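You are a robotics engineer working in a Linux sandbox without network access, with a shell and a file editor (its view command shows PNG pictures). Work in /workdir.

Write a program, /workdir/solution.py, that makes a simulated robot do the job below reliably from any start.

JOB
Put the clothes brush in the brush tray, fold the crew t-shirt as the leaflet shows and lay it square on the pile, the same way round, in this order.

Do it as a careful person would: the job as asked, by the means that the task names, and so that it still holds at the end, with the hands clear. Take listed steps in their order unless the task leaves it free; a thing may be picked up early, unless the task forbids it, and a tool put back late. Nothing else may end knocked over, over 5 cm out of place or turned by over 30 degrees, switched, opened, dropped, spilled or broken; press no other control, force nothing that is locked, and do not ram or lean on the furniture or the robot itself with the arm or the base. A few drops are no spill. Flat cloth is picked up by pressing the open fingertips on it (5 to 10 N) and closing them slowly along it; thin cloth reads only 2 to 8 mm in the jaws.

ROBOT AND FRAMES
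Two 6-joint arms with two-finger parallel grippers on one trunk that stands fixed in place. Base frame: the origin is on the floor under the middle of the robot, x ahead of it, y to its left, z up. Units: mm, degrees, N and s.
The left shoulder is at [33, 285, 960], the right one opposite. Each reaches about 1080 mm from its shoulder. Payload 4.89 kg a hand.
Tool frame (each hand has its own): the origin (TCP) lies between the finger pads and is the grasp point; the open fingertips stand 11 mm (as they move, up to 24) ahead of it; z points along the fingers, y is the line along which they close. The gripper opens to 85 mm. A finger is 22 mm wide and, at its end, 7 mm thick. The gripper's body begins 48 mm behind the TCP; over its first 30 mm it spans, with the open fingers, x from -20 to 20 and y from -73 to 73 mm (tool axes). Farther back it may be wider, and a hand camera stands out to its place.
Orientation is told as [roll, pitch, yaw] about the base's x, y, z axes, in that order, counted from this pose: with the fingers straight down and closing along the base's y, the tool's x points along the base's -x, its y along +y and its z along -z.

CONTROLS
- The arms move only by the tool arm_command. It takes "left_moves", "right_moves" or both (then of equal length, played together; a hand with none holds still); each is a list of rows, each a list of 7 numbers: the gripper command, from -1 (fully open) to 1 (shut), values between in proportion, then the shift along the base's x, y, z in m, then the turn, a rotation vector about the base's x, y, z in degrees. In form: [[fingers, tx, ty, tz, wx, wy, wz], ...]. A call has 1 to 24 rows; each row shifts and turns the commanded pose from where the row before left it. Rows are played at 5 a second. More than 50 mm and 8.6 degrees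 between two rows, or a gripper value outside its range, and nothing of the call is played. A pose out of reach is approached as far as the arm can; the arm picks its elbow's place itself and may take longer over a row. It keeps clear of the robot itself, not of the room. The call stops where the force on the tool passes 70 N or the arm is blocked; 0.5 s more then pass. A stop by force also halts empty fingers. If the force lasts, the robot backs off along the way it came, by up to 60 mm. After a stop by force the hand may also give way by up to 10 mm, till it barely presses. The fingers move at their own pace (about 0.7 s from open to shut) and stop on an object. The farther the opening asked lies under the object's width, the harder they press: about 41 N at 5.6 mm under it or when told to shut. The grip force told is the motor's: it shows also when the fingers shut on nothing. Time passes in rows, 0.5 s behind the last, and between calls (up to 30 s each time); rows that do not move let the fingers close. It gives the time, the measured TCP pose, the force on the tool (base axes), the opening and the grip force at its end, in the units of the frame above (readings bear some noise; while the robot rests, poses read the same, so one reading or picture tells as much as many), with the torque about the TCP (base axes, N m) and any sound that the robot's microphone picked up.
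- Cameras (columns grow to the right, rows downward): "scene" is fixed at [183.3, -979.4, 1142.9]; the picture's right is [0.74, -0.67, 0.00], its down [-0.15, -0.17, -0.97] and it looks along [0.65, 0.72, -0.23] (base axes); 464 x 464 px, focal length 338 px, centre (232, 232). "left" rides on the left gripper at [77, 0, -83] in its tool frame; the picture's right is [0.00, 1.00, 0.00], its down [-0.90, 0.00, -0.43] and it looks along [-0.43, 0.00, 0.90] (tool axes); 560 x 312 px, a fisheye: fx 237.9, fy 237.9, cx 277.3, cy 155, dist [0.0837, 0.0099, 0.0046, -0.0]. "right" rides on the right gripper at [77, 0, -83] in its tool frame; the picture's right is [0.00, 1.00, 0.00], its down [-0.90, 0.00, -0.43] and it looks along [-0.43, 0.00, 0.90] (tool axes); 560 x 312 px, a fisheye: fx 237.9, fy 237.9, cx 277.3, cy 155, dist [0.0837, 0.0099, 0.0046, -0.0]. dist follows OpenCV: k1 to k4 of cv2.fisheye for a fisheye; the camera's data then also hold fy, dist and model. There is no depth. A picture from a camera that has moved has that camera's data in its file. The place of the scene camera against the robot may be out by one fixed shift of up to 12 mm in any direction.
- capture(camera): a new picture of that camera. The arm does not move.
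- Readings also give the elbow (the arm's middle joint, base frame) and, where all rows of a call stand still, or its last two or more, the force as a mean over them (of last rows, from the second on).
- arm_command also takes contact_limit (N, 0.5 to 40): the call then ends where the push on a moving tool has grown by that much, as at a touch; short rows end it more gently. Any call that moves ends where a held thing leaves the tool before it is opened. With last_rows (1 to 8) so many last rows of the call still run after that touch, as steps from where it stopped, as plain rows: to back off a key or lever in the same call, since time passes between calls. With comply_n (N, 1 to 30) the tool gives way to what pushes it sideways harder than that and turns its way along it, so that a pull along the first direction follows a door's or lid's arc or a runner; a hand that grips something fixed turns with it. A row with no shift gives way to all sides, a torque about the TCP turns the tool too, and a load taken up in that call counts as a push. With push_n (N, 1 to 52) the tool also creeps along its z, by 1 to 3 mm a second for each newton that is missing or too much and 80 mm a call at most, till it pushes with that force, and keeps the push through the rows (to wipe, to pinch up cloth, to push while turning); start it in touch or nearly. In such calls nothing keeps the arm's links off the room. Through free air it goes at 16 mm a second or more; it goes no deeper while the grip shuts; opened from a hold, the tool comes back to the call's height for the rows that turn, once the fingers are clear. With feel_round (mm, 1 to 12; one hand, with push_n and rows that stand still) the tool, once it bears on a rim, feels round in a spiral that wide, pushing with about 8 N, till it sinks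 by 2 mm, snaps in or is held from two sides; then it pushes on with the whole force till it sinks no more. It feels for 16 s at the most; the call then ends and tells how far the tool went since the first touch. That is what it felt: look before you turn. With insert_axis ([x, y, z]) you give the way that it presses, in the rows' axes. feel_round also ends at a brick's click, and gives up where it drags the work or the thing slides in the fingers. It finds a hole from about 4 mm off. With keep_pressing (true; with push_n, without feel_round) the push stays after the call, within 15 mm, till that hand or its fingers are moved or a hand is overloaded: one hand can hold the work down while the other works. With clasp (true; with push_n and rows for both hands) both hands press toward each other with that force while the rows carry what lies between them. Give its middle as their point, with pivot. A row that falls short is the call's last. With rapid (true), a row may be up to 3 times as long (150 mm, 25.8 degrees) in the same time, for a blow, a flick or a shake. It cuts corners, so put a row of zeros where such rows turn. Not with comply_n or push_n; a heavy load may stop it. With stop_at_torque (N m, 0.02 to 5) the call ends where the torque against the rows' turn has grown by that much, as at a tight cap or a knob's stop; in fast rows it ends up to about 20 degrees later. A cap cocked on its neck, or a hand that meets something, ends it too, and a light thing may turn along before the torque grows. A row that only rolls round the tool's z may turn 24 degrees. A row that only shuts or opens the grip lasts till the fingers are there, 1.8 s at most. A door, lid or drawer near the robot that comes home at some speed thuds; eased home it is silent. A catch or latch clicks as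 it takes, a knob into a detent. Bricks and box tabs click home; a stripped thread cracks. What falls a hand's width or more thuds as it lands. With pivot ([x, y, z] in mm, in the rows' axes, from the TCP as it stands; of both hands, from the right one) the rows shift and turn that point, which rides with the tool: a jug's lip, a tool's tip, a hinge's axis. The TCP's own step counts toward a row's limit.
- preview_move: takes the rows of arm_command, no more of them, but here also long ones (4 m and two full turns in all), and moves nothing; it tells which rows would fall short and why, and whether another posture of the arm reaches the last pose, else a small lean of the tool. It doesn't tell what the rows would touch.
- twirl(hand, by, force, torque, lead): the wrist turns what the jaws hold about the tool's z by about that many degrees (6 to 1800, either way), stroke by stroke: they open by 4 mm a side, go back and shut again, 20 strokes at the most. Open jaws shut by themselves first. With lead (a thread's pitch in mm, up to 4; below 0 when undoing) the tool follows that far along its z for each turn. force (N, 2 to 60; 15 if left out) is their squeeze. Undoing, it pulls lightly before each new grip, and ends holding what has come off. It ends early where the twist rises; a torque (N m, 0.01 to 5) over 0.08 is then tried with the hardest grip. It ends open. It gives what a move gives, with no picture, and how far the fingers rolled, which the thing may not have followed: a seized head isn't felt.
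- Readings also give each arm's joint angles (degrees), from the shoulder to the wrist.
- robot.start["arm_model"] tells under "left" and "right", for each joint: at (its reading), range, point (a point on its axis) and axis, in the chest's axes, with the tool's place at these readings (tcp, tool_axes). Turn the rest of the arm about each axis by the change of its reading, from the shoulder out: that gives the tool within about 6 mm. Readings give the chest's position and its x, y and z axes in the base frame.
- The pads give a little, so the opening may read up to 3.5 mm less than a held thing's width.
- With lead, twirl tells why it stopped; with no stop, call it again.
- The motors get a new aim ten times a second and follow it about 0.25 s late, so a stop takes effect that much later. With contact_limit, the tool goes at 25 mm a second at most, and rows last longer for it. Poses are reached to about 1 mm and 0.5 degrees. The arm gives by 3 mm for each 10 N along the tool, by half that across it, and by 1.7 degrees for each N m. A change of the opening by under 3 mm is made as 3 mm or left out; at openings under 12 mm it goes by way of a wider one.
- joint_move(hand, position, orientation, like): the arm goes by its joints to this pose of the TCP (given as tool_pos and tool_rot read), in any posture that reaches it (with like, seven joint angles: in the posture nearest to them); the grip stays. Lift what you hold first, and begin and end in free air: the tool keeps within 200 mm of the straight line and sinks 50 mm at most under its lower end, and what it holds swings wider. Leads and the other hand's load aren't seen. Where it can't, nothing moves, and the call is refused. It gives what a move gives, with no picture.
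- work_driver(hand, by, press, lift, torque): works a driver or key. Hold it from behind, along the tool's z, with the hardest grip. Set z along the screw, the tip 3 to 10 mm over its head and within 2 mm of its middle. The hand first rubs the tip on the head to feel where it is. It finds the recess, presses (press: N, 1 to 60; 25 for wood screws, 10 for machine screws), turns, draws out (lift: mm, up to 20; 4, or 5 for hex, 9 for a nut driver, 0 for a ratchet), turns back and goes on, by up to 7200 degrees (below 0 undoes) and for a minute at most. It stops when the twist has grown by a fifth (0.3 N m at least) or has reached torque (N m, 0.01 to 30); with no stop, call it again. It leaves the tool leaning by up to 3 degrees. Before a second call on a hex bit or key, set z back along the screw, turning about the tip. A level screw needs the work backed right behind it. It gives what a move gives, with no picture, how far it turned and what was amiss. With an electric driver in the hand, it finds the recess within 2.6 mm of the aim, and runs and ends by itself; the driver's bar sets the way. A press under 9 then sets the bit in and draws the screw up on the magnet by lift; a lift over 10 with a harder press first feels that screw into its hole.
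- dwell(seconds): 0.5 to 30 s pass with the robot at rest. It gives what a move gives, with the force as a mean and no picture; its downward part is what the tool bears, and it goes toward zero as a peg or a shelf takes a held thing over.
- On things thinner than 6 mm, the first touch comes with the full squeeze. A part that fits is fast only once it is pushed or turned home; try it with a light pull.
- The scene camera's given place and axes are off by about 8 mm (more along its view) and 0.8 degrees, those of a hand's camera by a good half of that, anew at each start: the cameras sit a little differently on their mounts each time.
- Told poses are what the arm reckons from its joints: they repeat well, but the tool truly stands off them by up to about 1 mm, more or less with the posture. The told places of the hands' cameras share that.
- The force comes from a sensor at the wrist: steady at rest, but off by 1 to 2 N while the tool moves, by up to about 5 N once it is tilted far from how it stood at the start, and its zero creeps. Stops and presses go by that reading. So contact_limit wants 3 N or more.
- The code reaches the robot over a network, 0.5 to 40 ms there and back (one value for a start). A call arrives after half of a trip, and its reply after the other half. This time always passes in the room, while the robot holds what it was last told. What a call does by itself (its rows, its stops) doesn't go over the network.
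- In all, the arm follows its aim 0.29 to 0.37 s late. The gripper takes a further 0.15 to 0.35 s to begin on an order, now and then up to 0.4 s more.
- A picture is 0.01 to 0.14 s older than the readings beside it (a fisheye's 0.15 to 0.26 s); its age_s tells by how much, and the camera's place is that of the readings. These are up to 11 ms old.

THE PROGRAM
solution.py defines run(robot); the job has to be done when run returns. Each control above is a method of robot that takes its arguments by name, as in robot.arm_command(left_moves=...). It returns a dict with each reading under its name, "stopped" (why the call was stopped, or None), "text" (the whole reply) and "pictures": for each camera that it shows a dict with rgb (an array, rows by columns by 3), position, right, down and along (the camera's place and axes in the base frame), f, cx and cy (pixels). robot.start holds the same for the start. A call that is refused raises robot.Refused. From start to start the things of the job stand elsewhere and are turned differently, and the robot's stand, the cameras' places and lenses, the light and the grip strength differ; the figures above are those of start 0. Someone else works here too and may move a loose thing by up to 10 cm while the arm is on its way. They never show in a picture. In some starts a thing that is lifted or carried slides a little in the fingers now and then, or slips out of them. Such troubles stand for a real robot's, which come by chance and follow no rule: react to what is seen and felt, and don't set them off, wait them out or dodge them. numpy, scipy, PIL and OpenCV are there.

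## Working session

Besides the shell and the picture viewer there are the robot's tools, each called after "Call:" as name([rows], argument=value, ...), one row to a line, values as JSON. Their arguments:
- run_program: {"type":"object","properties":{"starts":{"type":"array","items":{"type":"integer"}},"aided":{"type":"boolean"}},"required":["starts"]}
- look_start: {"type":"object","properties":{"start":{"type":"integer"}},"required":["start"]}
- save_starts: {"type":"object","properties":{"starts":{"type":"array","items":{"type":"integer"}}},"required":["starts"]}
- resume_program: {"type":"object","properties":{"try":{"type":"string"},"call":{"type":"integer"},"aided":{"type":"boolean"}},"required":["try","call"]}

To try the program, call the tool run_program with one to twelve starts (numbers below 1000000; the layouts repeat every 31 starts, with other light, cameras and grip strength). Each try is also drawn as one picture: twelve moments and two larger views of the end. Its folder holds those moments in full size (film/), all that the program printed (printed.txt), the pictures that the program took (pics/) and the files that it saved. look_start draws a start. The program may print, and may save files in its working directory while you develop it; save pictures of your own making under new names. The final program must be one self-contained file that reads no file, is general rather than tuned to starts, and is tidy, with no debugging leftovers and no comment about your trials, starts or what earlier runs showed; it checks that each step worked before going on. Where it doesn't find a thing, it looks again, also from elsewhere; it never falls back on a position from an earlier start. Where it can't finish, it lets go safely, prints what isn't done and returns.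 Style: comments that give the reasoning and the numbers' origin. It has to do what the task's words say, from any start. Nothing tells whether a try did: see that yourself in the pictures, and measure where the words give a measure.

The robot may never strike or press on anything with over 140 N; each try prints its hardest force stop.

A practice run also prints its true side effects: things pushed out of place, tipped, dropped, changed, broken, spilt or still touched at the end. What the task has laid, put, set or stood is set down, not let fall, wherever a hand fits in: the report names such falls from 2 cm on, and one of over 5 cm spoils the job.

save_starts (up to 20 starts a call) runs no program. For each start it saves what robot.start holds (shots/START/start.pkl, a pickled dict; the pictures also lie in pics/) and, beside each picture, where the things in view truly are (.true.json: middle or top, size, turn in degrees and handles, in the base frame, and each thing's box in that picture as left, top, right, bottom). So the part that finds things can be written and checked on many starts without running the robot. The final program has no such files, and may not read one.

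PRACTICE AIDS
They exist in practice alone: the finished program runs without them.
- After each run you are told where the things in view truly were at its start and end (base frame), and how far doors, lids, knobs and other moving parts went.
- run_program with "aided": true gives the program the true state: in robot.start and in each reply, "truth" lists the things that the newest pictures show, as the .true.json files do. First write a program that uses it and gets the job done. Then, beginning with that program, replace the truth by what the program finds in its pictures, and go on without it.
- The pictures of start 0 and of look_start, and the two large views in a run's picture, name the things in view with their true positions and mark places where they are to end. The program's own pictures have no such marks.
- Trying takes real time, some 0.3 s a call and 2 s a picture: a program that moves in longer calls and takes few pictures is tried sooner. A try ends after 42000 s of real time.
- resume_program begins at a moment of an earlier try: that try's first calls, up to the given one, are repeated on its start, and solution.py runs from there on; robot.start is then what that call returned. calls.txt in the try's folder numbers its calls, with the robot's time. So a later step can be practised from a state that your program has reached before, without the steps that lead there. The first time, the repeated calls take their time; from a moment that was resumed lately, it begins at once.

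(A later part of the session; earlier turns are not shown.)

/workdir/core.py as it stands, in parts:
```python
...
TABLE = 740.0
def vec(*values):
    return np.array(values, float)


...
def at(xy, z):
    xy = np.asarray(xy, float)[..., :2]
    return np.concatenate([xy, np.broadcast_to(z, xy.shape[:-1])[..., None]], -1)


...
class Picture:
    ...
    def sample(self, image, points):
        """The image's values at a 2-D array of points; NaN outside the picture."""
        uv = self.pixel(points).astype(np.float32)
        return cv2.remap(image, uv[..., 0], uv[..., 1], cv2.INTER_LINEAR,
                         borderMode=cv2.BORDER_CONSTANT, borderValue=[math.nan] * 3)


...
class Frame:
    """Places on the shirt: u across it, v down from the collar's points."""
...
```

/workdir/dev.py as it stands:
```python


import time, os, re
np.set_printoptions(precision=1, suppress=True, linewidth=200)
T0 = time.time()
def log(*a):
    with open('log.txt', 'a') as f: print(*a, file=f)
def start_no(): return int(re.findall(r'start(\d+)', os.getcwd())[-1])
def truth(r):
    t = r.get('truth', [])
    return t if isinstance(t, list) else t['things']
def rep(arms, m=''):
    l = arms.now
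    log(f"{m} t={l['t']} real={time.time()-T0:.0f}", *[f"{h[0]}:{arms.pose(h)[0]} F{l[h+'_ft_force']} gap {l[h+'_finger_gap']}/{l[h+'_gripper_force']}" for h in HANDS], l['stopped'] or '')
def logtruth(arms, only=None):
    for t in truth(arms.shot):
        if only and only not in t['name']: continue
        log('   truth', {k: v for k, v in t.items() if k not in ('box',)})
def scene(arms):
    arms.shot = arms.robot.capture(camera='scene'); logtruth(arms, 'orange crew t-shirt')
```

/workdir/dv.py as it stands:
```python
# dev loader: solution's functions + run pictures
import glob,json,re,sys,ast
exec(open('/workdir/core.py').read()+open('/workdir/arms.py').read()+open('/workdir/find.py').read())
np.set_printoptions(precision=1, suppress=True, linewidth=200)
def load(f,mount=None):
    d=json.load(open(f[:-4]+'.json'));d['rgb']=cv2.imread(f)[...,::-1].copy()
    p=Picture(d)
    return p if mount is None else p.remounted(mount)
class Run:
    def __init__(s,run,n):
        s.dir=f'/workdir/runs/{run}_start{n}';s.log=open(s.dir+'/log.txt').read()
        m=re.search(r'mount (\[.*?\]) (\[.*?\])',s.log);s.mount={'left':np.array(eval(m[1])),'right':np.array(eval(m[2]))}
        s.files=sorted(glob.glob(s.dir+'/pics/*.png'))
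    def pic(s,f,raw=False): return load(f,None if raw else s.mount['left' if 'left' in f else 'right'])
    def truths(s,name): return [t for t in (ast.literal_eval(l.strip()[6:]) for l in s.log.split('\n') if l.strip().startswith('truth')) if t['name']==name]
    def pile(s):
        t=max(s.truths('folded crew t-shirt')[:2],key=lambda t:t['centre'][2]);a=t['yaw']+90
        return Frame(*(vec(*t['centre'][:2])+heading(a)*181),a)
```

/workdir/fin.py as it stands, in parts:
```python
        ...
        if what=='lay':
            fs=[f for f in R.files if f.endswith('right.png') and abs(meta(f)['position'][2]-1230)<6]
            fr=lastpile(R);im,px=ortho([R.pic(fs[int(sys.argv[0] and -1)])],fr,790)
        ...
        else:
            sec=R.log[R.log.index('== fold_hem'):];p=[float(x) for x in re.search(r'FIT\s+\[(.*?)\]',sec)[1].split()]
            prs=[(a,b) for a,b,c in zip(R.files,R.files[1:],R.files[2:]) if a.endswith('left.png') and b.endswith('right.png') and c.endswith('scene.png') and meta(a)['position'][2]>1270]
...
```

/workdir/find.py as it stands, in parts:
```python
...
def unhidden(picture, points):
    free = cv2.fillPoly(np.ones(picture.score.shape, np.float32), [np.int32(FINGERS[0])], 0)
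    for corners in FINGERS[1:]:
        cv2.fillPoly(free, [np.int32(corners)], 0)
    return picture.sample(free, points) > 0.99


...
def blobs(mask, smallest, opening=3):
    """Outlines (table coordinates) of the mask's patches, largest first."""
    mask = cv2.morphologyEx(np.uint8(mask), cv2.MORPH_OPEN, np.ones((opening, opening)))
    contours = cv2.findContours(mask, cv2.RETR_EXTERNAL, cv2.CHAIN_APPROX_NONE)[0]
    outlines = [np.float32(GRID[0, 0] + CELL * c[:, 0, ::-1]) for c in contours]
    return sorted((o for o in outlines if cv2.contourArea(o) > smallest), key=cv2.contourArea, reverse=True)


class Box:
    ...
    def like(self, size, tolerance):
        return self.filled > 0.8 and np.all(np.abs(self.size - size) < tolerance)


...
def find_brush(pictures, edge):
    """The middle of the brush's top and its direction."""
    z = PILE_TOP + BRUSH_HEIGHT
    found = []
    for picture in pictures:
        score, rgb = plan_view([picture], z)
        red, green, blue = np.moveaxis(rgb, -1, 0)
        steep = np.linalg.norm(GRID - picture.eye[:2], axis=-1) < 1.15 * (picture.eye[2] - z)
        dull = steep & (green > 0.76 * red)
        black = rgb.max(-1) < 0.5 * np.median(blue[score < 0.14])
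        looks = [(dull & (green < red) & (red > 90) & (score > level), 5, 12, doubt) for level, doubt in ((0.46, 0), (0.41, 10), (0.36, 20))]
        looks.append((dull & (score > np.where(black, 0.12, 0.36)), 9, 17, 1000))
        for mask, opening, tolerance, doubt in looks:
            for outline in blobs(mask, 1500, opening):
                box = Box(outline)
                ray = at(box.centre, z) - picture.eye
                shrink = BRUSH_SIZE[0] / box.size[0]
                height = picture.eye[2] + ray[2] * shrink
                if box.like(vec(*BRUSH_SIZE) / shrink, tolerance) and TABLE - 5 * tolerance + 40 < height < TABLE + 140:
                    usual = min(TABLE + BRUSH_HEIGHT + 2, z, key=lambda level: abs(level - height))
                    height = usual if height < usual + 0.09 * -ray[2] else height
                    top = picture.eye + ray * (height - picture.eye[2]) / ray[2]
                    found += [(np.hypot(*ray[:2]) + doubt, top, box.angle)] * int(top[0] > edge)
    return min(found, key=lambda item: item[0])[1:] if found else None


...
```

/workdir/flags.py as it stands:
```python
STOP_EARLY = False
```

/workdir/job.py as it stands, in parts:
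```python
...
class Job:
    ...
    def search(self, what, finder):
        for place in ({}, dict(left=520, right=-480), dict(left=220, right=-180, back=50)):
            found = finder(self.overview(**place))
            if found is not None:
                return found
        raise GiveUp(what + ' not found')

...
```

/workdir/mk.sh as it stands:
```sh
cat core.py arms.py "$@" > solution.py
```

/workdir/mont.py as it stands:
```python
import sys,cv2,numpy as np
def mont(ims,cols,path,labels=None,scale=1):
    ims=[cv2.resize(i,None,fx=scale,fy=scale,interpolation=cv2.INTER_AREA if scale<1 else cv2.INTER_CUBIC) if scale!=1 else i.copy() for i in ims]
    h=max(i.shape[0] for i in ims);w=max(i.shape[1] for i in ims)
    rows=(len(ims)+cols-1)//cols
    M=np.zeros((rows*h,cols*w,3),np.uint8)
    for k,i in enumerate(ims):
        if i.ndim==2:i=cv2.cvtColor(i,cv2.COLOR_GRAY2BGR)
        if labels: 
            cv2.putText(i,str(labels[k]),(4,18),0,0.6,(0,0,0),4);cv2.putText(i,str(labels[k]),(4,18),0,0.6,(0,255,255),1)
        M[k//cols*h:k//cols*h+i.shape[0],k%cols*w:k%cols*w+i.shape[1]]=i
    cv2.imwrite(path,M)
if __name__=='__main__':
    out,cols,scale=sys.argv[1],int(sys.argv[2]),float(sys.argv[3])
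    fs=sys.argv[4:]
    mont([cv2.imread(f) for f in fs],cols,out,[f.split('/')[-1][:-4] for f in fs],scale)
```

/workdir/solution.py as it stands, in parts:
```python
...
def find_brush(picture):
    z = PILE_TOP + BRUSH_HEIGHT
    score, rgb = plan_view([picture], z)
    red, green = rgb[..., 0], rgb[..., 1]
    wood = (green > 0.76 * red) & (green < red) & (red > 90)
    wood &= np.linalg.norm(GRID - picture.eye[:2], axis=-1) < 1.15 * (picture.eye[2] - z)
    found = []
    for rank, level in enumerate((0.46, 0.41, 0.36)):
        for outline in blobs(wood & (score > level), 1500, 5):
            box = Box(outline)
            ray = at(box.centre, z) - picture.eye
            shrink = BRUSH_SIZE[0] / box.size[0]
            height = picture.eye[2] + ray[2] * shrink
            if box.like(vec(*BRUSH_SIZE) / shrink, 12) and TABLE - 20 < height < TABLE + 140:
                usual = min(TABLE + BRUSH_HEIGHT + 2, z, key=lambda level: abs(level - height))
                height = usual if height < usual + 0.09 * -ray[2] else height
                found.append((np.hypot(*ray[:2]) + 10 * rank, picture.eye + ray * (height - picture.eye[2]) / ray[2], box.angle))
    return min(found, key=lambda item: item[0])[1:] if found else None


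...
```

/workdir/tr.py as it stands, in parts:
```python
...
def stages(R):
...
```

View /workdir/v/a.png

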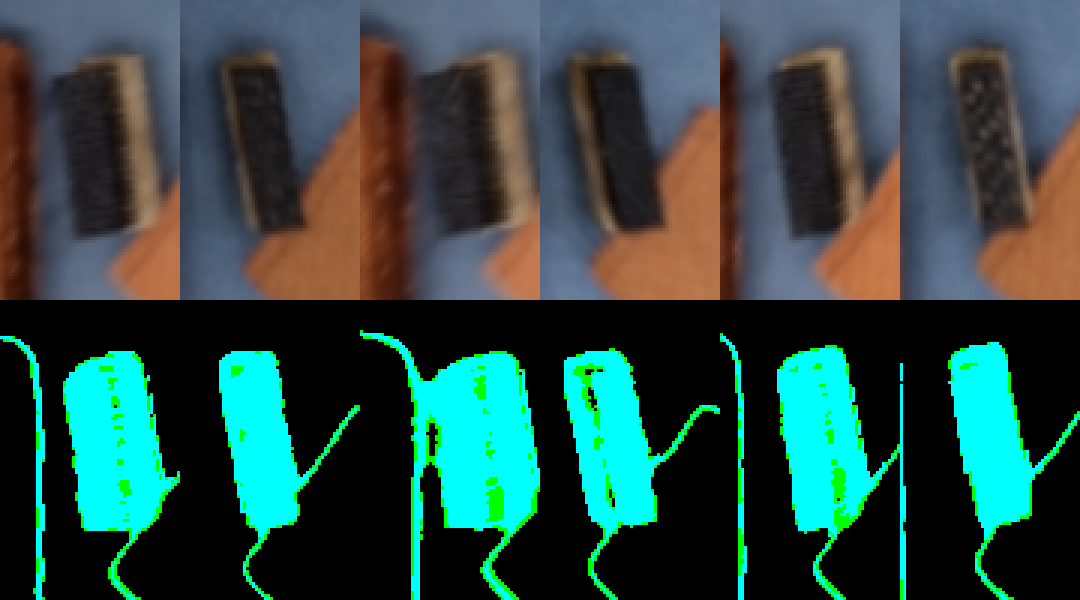

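```bash
cd /workdir; cat > ed.py <<'E'
s=open('find.py').read()
s=s.replace('''        dull = steep & (green > 0.76 * red)
''','')
s=s.replace('''        looks = [(dull & (green < red) & (red > 90) & (score > level), 5, 12, doubt) for level, doubt in ((0.46, 0), (0.41, 10), (0.36, 20))]
        looks.append((dull & (score > np.where(black, 0.12, 0.36)), 9, 17, 1000))
''','''        wood = (green > 0.76 * red) & (green < red) & (red > 90)
        looks = [(wood & (score > level), 5, 12, doubt) for level, doubt in ((0.46, 0), (0.41, 10), (0.36, 20))]
        looks += [((green > hue * red) & (score > np.where(black, 0.11, level)), 9, 17, 1000) for hue, level in ((0.7, 0.26), (0.76, 0.36))]
''')
s=s.replace("blobs(mask, 1500, opening)","blobs(mask & steep, 1500, opening)")
s=s.replace("return self.filled > 0.8 and","return self.filled > 0.77 and")
open('find.py','w').write(s)
E
python ed.py; cat > q2.py <<'E'
from dv import *
for n in (633,835,468,532,566,802,765,500,600,666,700,733):
    R=Run('021',n);T=[vec(*t['centre']) for t in R.truths('clothes brush')]
    E=float(re.search(r'table (\S+)',R.log)[1])
    for f in R.files:
        if 'scene' in f or not 0<int(f.split('/')[-1][:3])<100: continue
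        p=R.pic(f);a=find_brush([p],E)
        if a and min(np.linalg.norm(a[0][:2]-t[:2]) for t in T)>14: print(n,f[-13:],p.eye.round(),a[0].round(),round(a[1]))
E
python q2.py; sh mk.sh find.py dev.py flags.py job.py; python -c "
L=[10,0,9,23,1,2,13,19,15,7,11,27]
print([l+31*(k+3) for k,l in zip(range(24,36),L)])
for k,l in zip(range(24,36),L): print(k,l,k%4,k%3,k//4%3)
"
```

```text
633 /035_left.png [ 599.  374. 1293.] [ 813. -147.  775.] 7
633 036_right.png [ 603. -294. 1290.] [ 804. -160.  775.] 10
633 /042_left.png [ 549.  213. 1293.] [ 806. -141.  775.] 8
633 043_right.png [ 553. -173. 1290.] [ 803. -153.  775.] 13
835 /075_left.png [ 599.  376. 1294.] [714. 634. 812.] 0
532 /037_left.png [ 600.  382. 1291.] [ 701. -186.  775.] 0
532 /052_left.png [ 600.  382. 1291.] [ 716. -167.  775.] 19
802 /072_left.png [ 596.  382. 1288.] [760. 715. 812.] -3
802 /078_left.png [ 596.  382. 1288.] [760. 717. 812.] -2
500 075_right.png [ 742. -440. 1229.] [ 602. -280.  812.] -90
600 003_right.png [ 603. -298. 1294.] [ 872. -318.  775.] 23
700 /075_left.png [ 604.  379. 1289.] [713. 583. 812.] -4
[847, 868, 908, 953, 962, 994, 1036, 1073, 1100, 1123, 1158, 1205]
24 10 0 0 0
25 0 1 1 0
26 9 2 2 0
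27 23 3 0 0
28 1 0 1 1
29 2 1 2 1
30 13 2 0 1
31 19 3 1 1
32 15 0 2 2
33 7 1 0 2
34 11 2 1 2
35 27 3 2 2
```

```bash
cd /workdir; sed -i 's/int(top\[0\] > edge)/int(top[0] > edge + 15)/' find.py; sh mk.sh find.py dev.py flags.py job.py; cp job.py job_022.py; python -c "import ast;ast.parse(open('solution.py').read())"
```

```text
(no output)
```

Call:
run_program(starts=[847,868,908,953,962,994,1030,1073,1100,1129,1158,1205], aided=true)

```text
start 847: the program ran to its end; ended at 179 s after 148 calls; force stops 0; side effects: none; picture: runs/022_start847/film.png
truly, at the start (base frame, mm): clothes brush middle [876.0, -370.0, 796.0], turned -83.0 degrees; crew tray top [755.0, 383.0, 744.0], turned -20.0 degrees; orange crew t-shirt middle [895.0, 115.0, 749.0], its own corners (two of the hem, then the upper outer ends) [[977.0, 14.0, 775.0], [822.0, 181.0, 765.0], [942.0, -199.0, 741.0], [882.0, 468.0, 741.0]], the middle of its top edge [1082.0, 159.0, 742.0], 50% lying open; brush tray middle [755.0, 383.0, 751.0], turned -20.0 degrees
truly, at the end (base frame, mm): clothes brush middle [775.0, 691.0, 760.0], turned -93.0 degrees; crew tray top [763.0, 699.0, 744.0], turned 90.0 degrees; orange crew t-shirt middle [817.0, 285.0, 747.0], its own corners (two of the hem, then the upper outer ends) [[867.0, -65.0, 746.0], [757.0, -66.0, 765.0], [765.0, 494.0, 757.0], [808.0, 499.0, 748.0]], the middle of its top edge [827.0, 585.0, 742.0], 55% lying open

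start 868: the program ran to its end; ended at 168 s after 144 calls; force stops 0; side effects: none; picture: runs/022_start868/film.png
truly, at the start (base frame, mm): clothes brush middle [821.0, -484.0, 796.0], turned -78.0 degrees; crew tray top [726.0, 347.0, 744.0], turned 8.0 degrees; orange crew t-shirt middle [845.0, 15.0, 749.0], its own corners (two of the hem, then the upper outer ends) [[927.0, -86.0, 775.0], [772.0, 81.0, 765.0], [892.0, -300.0, 741.0], [832.0, 367.0, 741.0]], the middle of its top edge [1032.0, 58.0, 742.0], 50% lying open; brush tray middle [726.0, 347.0, 751.0], turned 8.0 degrees; folded crew t-shirt middle [833.0, -496.0, 769.0], turned -88.0 degrees; folded crew t-shirt middle [838.0, -491.0, 749.0], turned -91.0 degrees
truly, at the end (base frame, mm): clothes brush middle [717.0, 596.0, 760.0], turned -92.0 degrees; crew tray top [713.0, 598.0, 744.0], turned 90.0 degrees; orange crew t-shirt middle [763.0, 208.0, 746.0], its own corners (two of the hem, then the upper outer ends) [[810.0, -137.0, 746.0], [714.0, -146.0, 757.0], [820.0, 403.0, 753.0], [732.0, 416.0, 747.0]], the middle of its top edge [765.0, 510.0, 742.0], 55% lying open

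start 908: the program ran to its end; ended at 172 s after 145 calls; force stops 0; side effects: none; picture: runs/022_start908/film.png
truly, at the start (base frame, mm): clothes brush middle [833.0, -436.0, 796.0], turned -76.0 degrees; crew tray top [684.0, 375.0, 744.0], turned 11.0 degrees; orange crew t-shirt middle [845.0, 65.0, 749.0], its own corners (two of the hem, then the upper outer ends) [[927.0, -36.0, 775.0], [772.0, 131.0, 765.0], [892.0, -250.0, 741.0], [832.0, 417.0, 741.0]], the middle of its top edge [1032.0, 108.0, 742.0], 50% lying open; brush tray middle [684.0, 375.0, 751.0], turned 11.0 degrees
truly, at the end (base frame, mm): clothes brush middle [718.0, 650.0, 760.0], turned -92.0 degrees; crew tray top [713.0, 648.0, 744.0], turned 90.0 degrees; orange crew t-shirt middle [769.0, 237.0, 747.0], its own corners (two of the hem, then the upper outer ends) [[811.0, -115.0, 744.0], [717.0, -124.0, 758.0], [823.0, 427.0, 760.0], [749.0, 441.0, 747.0]], the middle of its top edge [766.0, 537.0, 742.0], 55% lying open

start 953: the program ran to its end; ended at 171 s after 141 calls; force stops 0; side effects: none; picture: runs/022_start953/film.png
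truly, at the start (base frame, mm): clothes brush middle [876.0, -315.0, 796.0], turned -75.0 degrees; crew tray top [746.0, 529.0, 744.0], turned -17.0 degrees; orange crew t-shirt middle [895.0, 215.0, 749.0], its own corners (two of the hem, then the upper outer ends) [[977.0, 114.0, 775.0], [822.0, 281.0, 765.0], [942.0, -100.0, 741.0], [883.0, 567.0, 741.0]], the middle of its top edge [1082.0, 258.0, 742.0], 50% lying open; brush tray middle [746.0, 529.0, 751.0], turned -17.0 degrees
truly, at the end (base frame, mm): clothes brush middle [774.0, 793.0, 760.0], turned -94.0 degrees; crew tray top [766.0, 799.0, 744.0], turned 90.0 degrees; orange crew t-shirt middle [813.0, 287.0, 747.0], its own corners (two of the hem, then the upper outer ends) [[879.0, -72.0, 754.0], [781.0, -65.0, 760.0], [765.0, 504.0, 752.0], [805.0, 494.0, 746.0]], the middle of its top edge [818.0, 587.0, 742.0], 55% lying open

start 962: the program ran to its end; ended at 173 s after 143 calls; force stops 0; side effects: none; picture: runs/022_start962/film.png
truly, at the start (base frame, mm): clothes brush middle [838.0, -384.0, 796.0], turned -85.0 degrees; crew tray top [698.0, 391.0, 744.0], turned -21.0 degrees; orange crew t-shirt middle [845.0, 115.0, 749.0], its own corners (two of the hem, then the upper outer ends) [[927.0, 14.0, 775.0], [772.0, 181.0, 765.0], [892.0, -200.0, 741.0], [832.0, 467.0, 741.0]], the middle of its top edge [1032.0, 158.0, 742.0], 50% lying open; brush tray middle [698.0, 391.0, 751.0], turned -21.0 degrees; folded crew t-shirt middle [848.0, -397.0, 769.0], turned -95.0 degrees; folded crew t-shirt middle [853.0, -399.0, 749.0], turned -98.0 degrees
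truly, at the end (base frame, mm): clothes brush middle [724.0, 691.0, 760.0], turned -93.0 degrees; crew tray top [714.0, 697.0, 744.0], turned 90.0 degrees; orange crew t-shirt middle [766.0, 237.0, 746.0], its own corners (two of the hem, then the upper outer ends) [[812.0, -126.0, 748.0], [715.0, -121.0, 756.0], [830.0, 426.0, 755.0], [733.0, 444.0, 746.0]], the middle of its top edge [763.0, 538.0, 742.0], 55% lying open

start 994: the program ran to its end; ended at 314 s after 252 calls; force stops 0; side effects: none; picture: runs/022_start994/film.png
truly, at the start (base frame, mm): clothes brush middle [843.0, -310.0, 796.0], turned -86.0 degrees; crew tray top [677.0, 456.0, 744.0], turned -1.0 degrees; orange crew t-shirt middle [845.0, 215.0, 749.0], its own corners (two of the hem, then the upper outer ends) [[927.0, 114.0, 775.0], [772.0, 281.0, 765.0], [892.0, -100.0, 741.0], [833.0, 567.0, 741.0]], the middle of its top edge [1032.0, 258.0, 742.0], 50% lying open; brush tray middle [677.0, 456.0, 751.0], turned -1.0 degrees
truly, at the end (base frame, mm): clothes brush middle [677.0, 444.0, 760.0], turned 178.0 degrees; crew tray top [678.0, 456.0, 744.0], turned -1.0 degrees; orange crew t-shirt middle [825.0, -319.0, 792.0], its own corners (two of the hem, then the upper outer ends) [[956.0, -274.0, 784.0], [950.0, -405.0, 783.0], [906.0, -313.0, 785.0], [908.0, -349.0, 799.0]], the middle of its top edge [1013.0, -332.0, 781.0], 30% lying open

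start 1030: the program ran to its end; ended at 178 s after 143 calls; force stops 0; side effects: none; picture: runs/022_start1030/film.png
truly, at the start (base frame, mm): clothes brush middle [830.0, -501.0, 796.0], turned -73.0 degrees; crew tray top [720.0, 348.0, 744.0], turned 1.0 degrees; orange crew t-shirt middle [845.0, 15.0, 749.0], its own corners (two of the hem, then the upper outer ends) [[927.0, -86.0, 775.0], [772.0, 81.0, 765.0], [892.0, -300.0, 741.0], [832.0, 367.0, 741.0]], the middle of its top edge [1032.0, 58.0, 742.0], 50% lying open; folded crew t-shirt middle [842.0, -512.0, 769.0], turned -83.0 degrees; folded crew t-shirt middle [845.0, -501.0, 749.0], turned -86.0 degrees; brush tray middle [720.0, 348.0, 751.0], turned 1.0 degrees
truly, at the end (base frame, mm): clothes brush middle [721.0, 591.0, 760.0], turned -94.0 degrees; crew tray top [711.0, 593.0, 744.0], turned 90.0 degrees; orange crew t-shirt middle [764.0, 204.0, 746.0], its own corners (two of the hem, then the upper outer ends) [[809.0, -140.0, 748.0], [707.0, -157.0, 759.0], [824.0, 391.0, 757.0], [718.0, 395.0, 749.0]], the middle of its top edge [760.0, 508.0, 742.0], 55% lying open

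start 1073: the program ran to its end; ended at 321 s after 258 calls; force stops 0; side effects: none; picture: runs/022_start1073/film.png
truly, at the start (base frame, mm): clothes brush middle [851.0, -472.0, 796.0], turned -82.0 degrees; crew tray top [709.0, 315.0, 744.0], turned 10.0 degrees; orange crew t-shirt middle [845.0, 65.0, 749.0], its own corners (two of the hem, then the upper outer ends) [[927.0, -36.0, 775.0], [772.0, 131.0, 765.0], [892.0, -249.0, 741.0], [832.0, 418.0, 741.0]], the middle of its top edge [1032.0, 109.0, 742.0], 50% lying open; brush tray middle [709.0, 315.0, 751.0], turned 10.0 degrees; folded crew t-shirt middle [861.0, -485.0, 769.0], turned -93.0 degrees; folded crew t-shirt middle [866.0, -486.0, 749.0], turned -96.0 degrees
truly, at the end (base frame, mm): clothes brush middle [714.0, 309.0, 760.0], turned -167.0 degrees; crew tray top [705.0, 319.0, 744.0], turned 11.0 degrees; orange crew t-shirt middle [821.0, -458.0, 794.0], its own corners (two of the hem, then the upper outer ends) [[906.0, -370.0, 783.0], [802.0, -503.0, 783.0], [886.0, -475.0, 787.0], [897.0, -472.0, 802.0]], the middle of its top edge [872.0, -389.0, 781.0], 21% lying open

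start 1100: the program ran to its end; ended at 288 s after 240 calls; force stops 0; side effects: none; picture: runs/022_start1100/film.png
truly, at the start (base frame, mm): clothes brush middle [850.0, -349.0, 796.0], turned -70.0 degrees; crew tray top [696.0, 421.0, 744.0], turned 18.0 degrees; orange crew t-shirt middle [845.0, 165.0, 749.0], its own corners (two of the hem, then the upper outer ends) [[927.0, 64.0, 775.0], [772.0, 231.0, 765.0], [892.0, -150.0, 741.0], [832.0, 517.0, 741.0]], the middle of its top edge [1032.0, 208.0, 742.0], 50% lying open; brush tray middle [696.0, 421.0, 751.0], turned 18.0 degrees
truly, at the end (base frame, mm): clothes brush middle [674.0, 406.0, 760.0], turned -162.0 degrees; crew tray top [693.0, 423.0, 744.0], turned 18.0 degrees; orange crew t-shirt middle [810.0, -338.0, 796.0], its own corners (two of the hem, then the upper outer ends) [[871.0, -246.0, 784.0], [781.0, -352.0, 783.0], [878.0, -300.0, 787.0], [871.0, -340.0, 786.0]], the middle of its top edge [850.0, -242.0, 781.0], 20% lying open

start 1129: the program ran to its end; ended at 175 s after 142 calls; force stops 0; side effects: none; picture: runs/022_start1129/film.png
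truly, at the start (base frame, mm): clothes brush middle [910.0, -349.0, 796.0], turned -76.0 degrees; crew tray top [736.0, 390.0, 744.0], turned -1.0 degrees; orange crew t-shirt middle [895.0, 165.0, 749.0], its own corners (two of the hem, then the upper outer ends) [[977.0, 64.0, 775.0], [822.0, 231.0, 765.0], [942.0, -150.0, 741.0], [882.0, 517.0, 741.0]], the middle of its top edge [1082.0, 208.0, 742.0], 50% lying open; brush tray middle [736.0, 390.0, 751.0], turned -1.0 degrees
truly, at the end (base frame, mm): clothes brush middle [774.0, 741.0, 760.0], turned -93.0 degrees; crew tray top [763.0, 746.0, 744.0], turned 90.0 degrees; orange crew t-shirt middle [816.0, 287.0, 746.0], its own corners (two of the hem, then the upper outer ends) [[868.0, -72.0, 742.0], [755.0, -65.0, 753.0], [879.0, 480.0, 755.0], [788.0, 500.0, 746.0]], the middle of its top edge [818.0, 589.0, 742.0], 54% lying open

start 1158: the program ran to its end; ended at 300 s after 249 calls; force stops 2, the hardest at 73 N; side effects: none; picture: runs/022_start1158/film.png
truly, at the start (base frame, mm): clothes brush middle [845.0, -322.0, 796.0], turned -64.0 degrees; crew tray top [680.0, 484.0, 744.0], turned -3.0 degrees; orange crew t-shirt middle [845.0, 215.0, 749.0], its own corners (two of the hem, then the upper outer ends) [[927.0, 114.0, 775.0], [772.0, 281.0, 765.0], [892.0, -100.0, 741.0], [833.0, 567.0, 741.0]], the middle of its top edge [1032.0, 258.0, 742.0], 50% lying open; brush tray middle [680.0, 484.0, 751.0], turned -3.0 degrees; folded crew t-shirt middle [859.0, -331.0, 769.0], turned -75.0 degrees; folded crew t-shirt middle [860.0, -324.0, 749.0], turned -77.0 degrees
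truly, at the end (base frame, mm): clothes brush middle [686.0, 477.0, 760.0], turned 178.0 degrees; crew tray top [684.0, 484.0, 744.0], turned -3.0 degrees; orange crew t-shirt middle [769.0, -88.0, 767.0], its own corners (two of the hem, then the upper outer ends) [[797.0, -1.0, 741.0], [673.0, -26.0, 742.0], [732.0, 0.0, 744.0], [747.0, -52.0, 749.0]], the middle of its top edge [777.0, -9.0, 745.0], 18% lying open

start 1205: the program ran to its end; ended at 294 s after 241 calls; force stops 0; side effects: none; picture: runs/022_start1205/film.png
truly, at the start (base frame, mm): clothes brush middle [882.0, -360.0, 796.0], turned -85.0 degrees; crew tray top [720.0, 358.0, 744.0], turned 3.0 degrees; orange crew t-shirt middle [895.0, 165.0, 749.0], its own corners (two of the hem, then the upper outer ends) [[977.0, 64.0, 775.0], [822.0, 231.0, 765.0], [942.0, -150.0, 741.0], [882.0, 517.0, 741.0]], the middle of its top edge [1082.0, 208.0, 742.0], 50% lying open; brush tray middle [720.0, 358.0, 751.0], turned 3.0 degrees
truly, at the end (base frame, mm): clothes brush middle [726.0, 350.0, 760.0], turned -176.0 degrees; crew tray top [723.0, 359.0, 744.0], turned 3.0 degrees; orange crew t-shirt middle [866.0, -383.0, 793.0], its own corners (two of the hem, then the upper outer ends) [[993.0, -239.0, 778.0], [991.0, -490.0, 788.0], [951.0, -376.0, 786.0], [965.0, -394.0, 795.0]], the middle of its top edge [1052.0, -393.0, 781.0], 31% lying open
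```

```bash
cd /workdir; for s in 847 868 908 953 962 994 1030 1073 1100 1129 1158 1205; do echo "== $s $(head -1 runs/022_start$s/log.txt)"; grep -E "FIT|Not done|stopped early|print at|tension" runs/022_start$s/log.txt | sed 's/ t=.*//' | cut -c1-130 | awk '/tension/{t=t" "$3":"$5;next}{if(t){print t;t=""};print}'; grep '!off' runs/022_start$s/log.txt | grep -v "as much as was asked" | cut -c1-200; done
```

```text
== 847 {'hang': (65, 8), 'release': (26, 45, 20), 'inside': 32}
 505.0:0.8 515.0:1.4 525.0:1.4 535.0:2.1
  FIT   [ 737.8  496.    90.1  137.3  161.7 -239.   663.4    8.     0. ] seen 0.46 good 0.4
  FIT   [ 987.3  520.9   82.8  130.4  159.6 -224.5  664.2    9.4   -2.8] seen 0.75 good 0.6
  FIT   [ 978.1  516.6   82.5  132.5  162.7 -149.3 -122.5  661.4  667. ] seen 0.91 good 0.84
  FIT   [ 822.9  601.9   87.   137.8  165.4 -149.4 -119.6  663.8  671.4] seen 0.94 good 0.83
stopped early
== 868 {'hang': (65, 4), 'release': (45, 0, 20), 'inside': 32}
 505.0:0.7 515.0:1.0 525.0:1.2 535.0:1.7
  FIT   [ 756.1  473.1   88.8  135.8  174.3 -239.   671.4    8.     0. ] seen 0.54 good 0.5
  FIT   [ 999.9  505.4   78.9  128.1  162.6 -223.2  682.7   10.2    4.2] seen 0.87 good 0.76
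  FIT   [ 990.5  500.1   78.3  129.2  165.  -146.6 -116.5  677.2  687.2] seen 0.93 good 0.9
  FIT   [ 765.5  529.9   87.5  132.3  167.9 -144.8 -114.9  679.3  688.7] seen 0.95 good 0.93
stopped early
== 908 {'hang': (75, 8), 'release': (45, 35, 35), 'inside': 32}
 505.0:0.1 515.0:0.6 525.0:0.8 535.0:0.9
  FIT   [ 746.3  495.8   89.7  135.9  171.5 -239.   675.2    8.     0. ] seen 0.53 good 0.48
  FIT   [ 991.1  521.6   79.1  132.8  163.8 -223.9  681.3   11.5    3.6] seen 0.85 good 0.71
  FIT   [ 981.2  517.4   78.4  137.5  165.  -144.3 -116.6  674.8  687.2] seen 0.93 good 0.88
  FIT   [ 765.6  556.2   87.6  144.4  168.7 -141.5 -115.4  678.9  688.5] seen 0.96 good 0.91
stopped early
== 953 {'hang': (55, 8), 'release': (26, 45, 20), 'inside': 32}
 505.0:0.3 515.0:0.6 525.0:0.8 535.0:1.6
  FIT   [ 746.9  545.4   88.5  140.5  164.2 -239.   670.2    8.     0. ] seen 0.49 good 0.4
  FIT   [ 989.   573.7   82.2  141.2  165.2 -238.7  678.5   11.2   -6.8] seen 0.8 good 0.64
  FIT   [ 985.1  566.2   80.6  143.1  168.1 -146.1 -115.9  676.   680.2] seen 0.93 good 0.89
  FIT   [ 818.   606.    87.2  146.4  170.3 -147.2 -111.6  679.4  680. ] seen 0.95 good 0.92
stopped early
== 962 {'hang': (65, 8), 'release': (45, 0, 20), 'inside': 32}
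 505.0:0.5 515.0:0.7 525.0:1.2 535.0:1.3
  FIT   [ 749.   494.1   89.3  138.8  176.4 -239.   669.5    8.     0. ] seen 0.53 good 0.5
  FIT   [ 999.6  523.1   78.7  131.4  165.9 -223.2  677.5    9.9    4.4] seen 0.86 good 0.74
  FIT   [ 986.4  520.2   78.3  133.3  167.1 -141.6 -116.6  671.9  683.9] seen 0.92 good 0.91
  FIT   [ 763.5  556.7   87.7  137.7  169.8 -141.5 -116.4  675.8  686.6] seen 0.94 good 0.92
stopped early
== 994 {'hang': (65, 4), 'release': (45, 35, 35), 'inside': 32}
 505.0:1.2 515.0:1.5 525.0:1.6 535.0:2.3
  FIT   [ 751.3  550.9   89.5  136.1  169.4 -239.   669.5    8.     0. ] seen 0.56 good 0.52
  FIT   [1006.4  578.9   77.9  130.5  158.6 -223.8  677.5   10.9    2.5] seen 0.89 good 0.68
  FIT   [ 993.3  576.3   77.3  132.5  159.5 -145.2 -116.   671.7  684.2] seen 0.94 good 0.91
  FIT   [ 764.1  555.9   87.6  138.6  159.5 -143.9 -115.9  673.5  686.8] seen 1.0 good 0.93
  FIT   [ 766.2  507.4   86.8  144.4  149.6 -145.8 -129.8  353.9  360.4] seen 1.0 good 0.97
  print at [-6.1 -1.7] 1.5
   !off [151. 108.  65.  22.  21.  64.  70.  88.] stopped in row 5 (right hand): the held thing left the tool; the commanded pose is now the measured one t: 26.4 left_tool_pos: [560.5, 560.2, 1103.4] 
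== 1030 {'hang': (75, 8), 'release': (26, 45, 20), 'inside': 32}
 505.0:0.7 515.0:0.3 525.0:1.0 535.0:1.1
  FIT   [ 749.6  465.9   88.6  143.2  170.9 -239.   667.4    8.     0. ] seen 0.56 good 0.5
  FIT   [ 994.1  491.    78.5  136.6  165.1 -225.4  674.3    9.7    4.6] seen 0.86 good 0.66
  FIT   [ 979.3  489.7   78.3  134.   166.  -137.5 -118.   672.   684.1] seen 0.94 good 0.89
  FIT   [ 758.6  526.3   88.2  139.9  166.6 -139.5 -116.9  675.8  687.9] seen 1.0 good 0.93
stopped early
== 1073 {'hang': (55, 8), 'release': (45, 0, 20), 'inside': 32}
 505.0:0.7 515.0:0.9 525.0:1.0 535.0:1.9
  FIT   [ 739.6  494.1   90.7  140.1  164.3 -239.   680.1    8.     0. ] seen 0.52 good 0.48
  FIT   [ 988.6  521.1   79.7  135.3  156.1 -226.4  684.    10.6    4. ] seen 0.83 good 0.7
  FIT   [ 982.   514.4   78.6  141.9  156.3 -150.  -120.5  675.8  686.4] seen 0.92 good 0.89
  FIT   [ 773.7  555.1   87.1  147.8  159.3 -150.9 -118.5  677.5  688.8] seen 0.95 good 0.93
  FIT   [ 769.4  502.    86.7  151.1  154.3 -152.1 -131.6  358.6  362.2] seen 0.94 good 0.87
  print at [-27.   10.9] 4.500000000000001
   !off [303. 257. 211. 166. 124.  83.  41.  43.  84.  85. 100. 124.] None t: 234.7 left_tool_pos: [790.8, 239.6, 1112.1] left_tool_rot: [-3.3, 7.9, -2.1] left_ft_force: [-0.6, -0.4, -1.2] left_moment
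   !off [ 33.  76.  77.  94. 120. 150. 183. 217.] None t: 235.5 left_tool_pos: [790.9, 239.7, 1111.9] left_tool_rot: [-3.3, 8.1, -2.1] left_ft_force: [-0.4, -0.8, -0.9] left_moment: [0.15, -0.04, -0.0
   !off [ 37.  75.  76.  93. 119. 150. 182. 216.] None t: 236.3 left_tool_pos: [789.6, 242.4, 1122.1] left_tool_rot: [-3.7, 8.2, -2.2] left_ft_force: [-0.4, -0.3, -1.4] left_moment: [0.08, -0.01, 0.0]
== 1100 {'hang': (65, 8), 'release': (45, 35, 35), 'inside': 70}
 505.0:0.3 515.0:0.8 525.0:0.9 535.0:1.2
  FIT   [ 752.   517.5   88.4  142.7  161.7 -239.   670.     8.     0. ] seen 0.56 good 0.54
  FIT   [1000.9  545.3   79.1  131.   146.8 -220.8  680.7    5.2   -1.4] seen 0.88 good 0.66
  FIT   [ 990.4  542.8   78.6  125.9  148.  -150.3 -131.3  671.   683.7] seen 0.91 good 0.84
  FIT   [ 777.   556.9   87.7  126.3  151.8 -153.9 -128.4  673.2  686.4] seen 0.93 good 0.91
  FIT   [ 781.8  501.8   86.5  130.8  146.3 -156.5 -137.5  350.8  360.9] seen 0.93 good 0.85
  print at [-46.1   3.3] 10.5
   !off [302. 257. 211. 166. 125.  84.  43.  27.  68.  70.  88. 114.] None t: 227.5 left_tool_pos: [783.8, 245.8, 1110.1] left_tool_rot: [0.4, 7.9, -0.8] left_ft_force: [-0.1, 0.5, -1.4] left_moment: 
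   !off [ 30.  64.  67.  86. 113. 143. 175. 209.] None t: 228.4 left_tool_pos: [782.3, 247.1, 1120.1] left_tool_rot: [0.4, 7.9, -0.8] left_ft_force: [0.4, 0.4, -1.7] left_moment: [-0.03, 0.1, 0.01] le
   !off [ 32.  64.  67.  86. 113. 143. 175. 209.] stopped in row 1 (left hand): the arm was blocked (arm near the other arm); the commanded pose is now the measured one t: 229.0 left_tool_pos: [782.4,
== 1129 {'hang': (65, 4), 'release': (26, 45, 20), 'inside': 70}
 505.0:0.6 515.0:0.9 525.0:1.1 535.0:1.5
  FIT   [ 746.1  501.2   90.   131.9  157.4 -239.   663.5    8.     0. ] seen 0.47 good 0.35
  FIT   [1050.   531.    76.7  133.1  157.8 -233.1  667.    11.4    3.8] seen 0.83 good 0.65
  FIT   [1037.7  525.5   76.5  131.5  160.4 -144.7 -117.5  664.9  675.4] seen 0.95 good 0.8
  FIT   [ 817.2  604.8   87.4  133.2  164.8 -143.5 -117.3  666.5  679.4] seen 0.96 good 0.84
stopped early
== 1158 {'hang': (75, 8), 'release': (45, 0, 20), 'inside': 70}
 505.0:0.6 515.0:0.9 525.0:1.2 535.0:1.2
  FIT   [ 760.3  565.7   88.9  134.6  167.9 -239.   669.7    8.     0. ] seen 0.56 good 0.55
  FIT   [1011.1  602.8   76.7  126.5  158.3 -234.6  686.6    5.2   -0.3] seen 0.89 good 0.72
  FIT   [1008.6  596.9   75.6  123.4  160.  -143.3 -116.7  681.6  686.5] seen 0.94 good 0.87
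  FIT   [ 769.5  557.4   87.   124.9  162.7 -144.9 -114.7  682.6  683.8] seen 0.99 good 0.92
  FIT   [ 781.7  511.7   81.6  132.7  143.5 -148.6 -127.3  345.2  356.7] seen 0.91 good 0.86
  print at [-0.  2.] 0.5
   !off [297. 252. 208. 163. 122.  81.  40.  16.  57.  60.  78. 103.] None t: 233.9 left_tool_pos: [756.3, 258.6, 1107.0] left_tool_rot: [-0.2, 7.9, -5.8] left_ft_force: [0.4, 0.0, -1.3] left_moment: 
   !off [ 25.  54.  57.  76. 101. 129. 159. 190. 221.] None t: 234.8 left_tool_pos: [752.2, 261.2, 1127.1] left_tool_rot: [-0.1, 7.8, -5.8] left_ft_force: [-0.2, 0.4, -1.2] left_moment: [-0.02, -0.03,
   !off [ 24.  51.  55.  74. 100. 129. 159. 190. 221.] None t: 235.7 left_tool_pos: [749.4, 262.8, 1136.7] left_tool_rot: [0.2, 8.2, -5.3] left_ft_force: [-0.1, -0.1, -1.9] left_moment: [0.03, 0.01, -
   !off [137. 111.  85.  59.  32.  11.  21.  46.  73.  96.] stopped in row 9 (right hand): the force on the tool passed its limit at 70 N (the readings are from after the stop) (hand on the other arm)
   !off [258. 239. 219. 199. 180. 161. 142. 123. 106.  89.  75.  30.  15.] None t: 256.9 left_tool_pos: [559.7, 558.5, 1103.8] left_tool_rot: [-0.2, -0.4, 0.1] left_ft_force: [1.1, -0.3, 0.3] left_mom
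   !off [13.] None t: 257.8 left_tool_pos: [559.1, 558.4, 1104.1] left_tool_rot: [-0.2, -0.4, 0.1] left_ft_force: [0.7, -0.1, 0.4] left_moment: [0.0, 0.09, 0.02] left_finger_gap: 85.1 left_gripper_for
   !off [16.] stopped in row 1 (right hand): the force on the tool passed its limit at 73 N (the readings are from after the stop); the commanded pose is now the measured one t: 258.9 left_tool_pos: [
   !off [94. 60. 27.  7.] stopped in row 4 (right hand): the held thing left the tool; the commanded pose is now the measured one t: 264.1 left_tool_pos: [560.5, 558.6, 1103.1] left_tool_rot: [-0.2, -
== 1205 {'hang': (55, 8), 'release': (45, 35, 35), 'inside': 70}
 505.0:0.7 515.0:1.4 525.0:1.4 535.0:1.5
  FIT   [ 749.   495.6   89.1  150.3  148.9 -239.   671.1    8.     0. ] seen 0.46 good 0.39
  FIT   [1027.2  530.4   77.9  144.   156.1 -250.9  674.3    9.6   -5.4] seen 0.79 good 0.63
  FIT   [1017.6  523.8   77.4  139.7  158.9 -133.2 -126.1  669.4  676.2] seen 0.92 good 0.83
  FIT   [ 811.9  604.8   88.7  140.4  162.8 -135.3 -123.9  670.7  677.1] seen 0.95 good 0.83
  FIT   [ 817.6  512.2   83.6  148.1  155.4 -139.5 -127.7  349.8  365.7] seen 0.86 good 0.72
  print at [ 3.7 -6.2] 2.0
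   !off [36. 18.  6. 41. 81.] None t: 196.2 left_tool_pos: [917.3, 457.6, 785.6] left_tool_rot: [-28.5, -23.1, 7.6] left_ft_force: [0.0, -0.5, 0.0] left_moment: [0.09, 0.0, 0.05] left_finger_gap: 26.4
   !off [ 5. 40. 81.] None t: 197.0 left_tool_pos: [915.8, 456.9, 785.6] left_tool_rot: [-28.4, -23.1, 7.6] left_ft_force: [-0.1, -0.7, 0.2] left_moment: [0.1, 0.0, 0.06] left_finger_gap: 26.4 left_gr
   !off [ 5. 40. 81.] None t: 197.9 left_tool_pos: [915.9, 457.0, 785.8] left_tool_rot: [-28.4, -23.1, 7.6] left_ft_force: [-0.1, -0.9, 0.1] left_moment: [0.13, -0.01, 0.08] left_finger_gap: 26.4 left
```

```bash
cd /workdir; cat fin.py; cat > stages.py <<'E'
# python stages.py RUN out stageidx(comma) starts...   plan views at the 'measured' pictures, in the fitted frame
from dv import *
run,out,idx=sys.argv[1],sys.argv[2],[int(i) for i in sys.argv[3].split(',')]
SC=float(__import__('os').environ.get('SC',1.6))
rows=[]
for n in map(int,sys.argv[4:]):
    R=Run(run,n)
    fits=[np.array([float(x) for x in m.split()]) for m in re.findall(r'FIT\s+\[(.*?)\]',R.log)]
    groups=[]
    for i,f in enumerate(R.files[:-2]):
        if 'left' in f and 'right' in R.files[i+1] and 'scene' in R.files[i+2] and '000_' not in f and json.load(open(f[:-4]+'.json'))['position'][2]>1270: groups.append(R.files[i:i+2])
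    row=[]
    for k in idx:
        u,v=np.meshgrid(np.arange(-400,230,SC) if k<2 else np.arange(-210,230,SC),np.arange(-30,730 if k<4 else 420,SC))
        if k>=len(fits): row.append(np.zeros(u.shape+(3,),np.uint8));continue
        p=fits[k];fr=Frame(*p[:3]);pts=at(fr(u,v),TABLE+(6,6,9,9,13)[k])
        best=np.full(u.shape,np.inf);im=np.zeros(u.shape+(3,),np.float32)
        for f in groups[k]:
            P=R.pic(f);d=np.linalg.norm(pts-P.eye,axis=-1);ok=unhidden(P,pts)&(d<best);best[ok]=d[ok];im[ok]=P.sample(P.rgb,pts)[ok]
        im*=215/np.percentile(im[...,0],90)
        im=np.uint8(np.clip(im,0,255))[...,::-1].copy()
        for uu in(-142,142): im[::6,int((uu-u[0,0])/SC)]=(0,255,0)
        cv2.putText(im,f'{n}',(3,14),0,.5,(255,255,255),1)
        row.append(im)
    H=max(r.shape[0] for r in row);rows.append(np.hstack([np.pad(r,((0,H-r.shape[0]),(0,2),(0,0))) for r in row]))
per=max(1,1700//rows[0].shape[1])
while len(rows)%per and len(rows)>per: rows.append(np.zeros_like(rows[0]))
cv2.imwrite(out,np.vstack([np.hstack(rows[i:i+per]) for i in range(0,len(rows),per)]))
E
python stages.py 022 v/a.png 1 847 868 908 953 962 994 1030 1073 1100 1129 1158 1205
```

```text
# fin.py RUN out what starts... ; what: lay (top view after lay-down with the pile's outline), hem
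import sys,glob,json,re
from dv import *
from mont import mont
def ortho(pics,fr,z,u0=-215,u1=215,v0=-70,v1=440,mm=1.15):
    u,v=np.meshgrid(np.arange(u0,u1,mm),np.arange(v0,v1,mm));P=at(fr(u,v),z)
    out=np.zeros(P.shape,np.uint8);best=np.full(u.shape,1e9)
    for p in pics:
        d=np.linalg.norm(P-p.eye,axis=-1)+1e4*~unhidden(p,P);m=d<best
        im=np.nan_to_num(p.sample(p.data['rgb'].astype(np.float32),P));out[m]=np.clip(im,0,255)[m];best[m]=d[m]
    out=out[...,::-1].copy()
    return out,lambda a,b:(int((a-u0)/mm),int((b-v0)/mm))
def lastpile(R):
    t=max(R.truths('folded crew t-shirt')[-2:],key=lambda t:t['centre'][2]);a=t['yaw']+90
    return Frame(*(vec(*t['centre'][:2])+heading(a)*181),a)
def meta(f): return json.load(open(f[:-4]+'.json'))
if __name__=='__main__':
    run,out,what=sys.argv[1:4];ims=[];lab=[]
    for s in sys.argv[4:]:
        R=Run(run,s)
        if what=='lay':
            fs=[f for f in R.files if f.endswith('right.png') and abs(meta(f)['position'][2]-1230)<6]
            fr=lastpile(R);im,px=ortho([R.pic(fs[int(sys.argv[0] and -1)])],fr,790)
            cv2.rectangle(im,px(-143,-5),px(143,367),(0,255,0),1)
        else:
            sec=R.log[R.log.index('== fold_hem'):];p=[float(x) for x in re.search(r'FIT\s+\[(.*?)\]',sec)[1].split()]
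            prs=[(a,b) for a,b,c in zip(R.files,R.files[1:],R.files[2:]) if a.endswith('left.png') and b.endswith('right.png') and c.endswith('scene.png') and meta(a)['position'][2]>1270]
            im,px=ortho([R.pic(f) for f in prs[{'hem':3,'strip':2}[what]]],Frame(*p[:3]),755,*(() if what=='hem' else (-215,215,-90,680,1.5)))
            if what=='hem': cv2.rectangle(im,px(-143,0),px(143,365),(0,255,0),1)
        ims.append(im);lab.append(s)
    mont(ims,5,out,lab)
```

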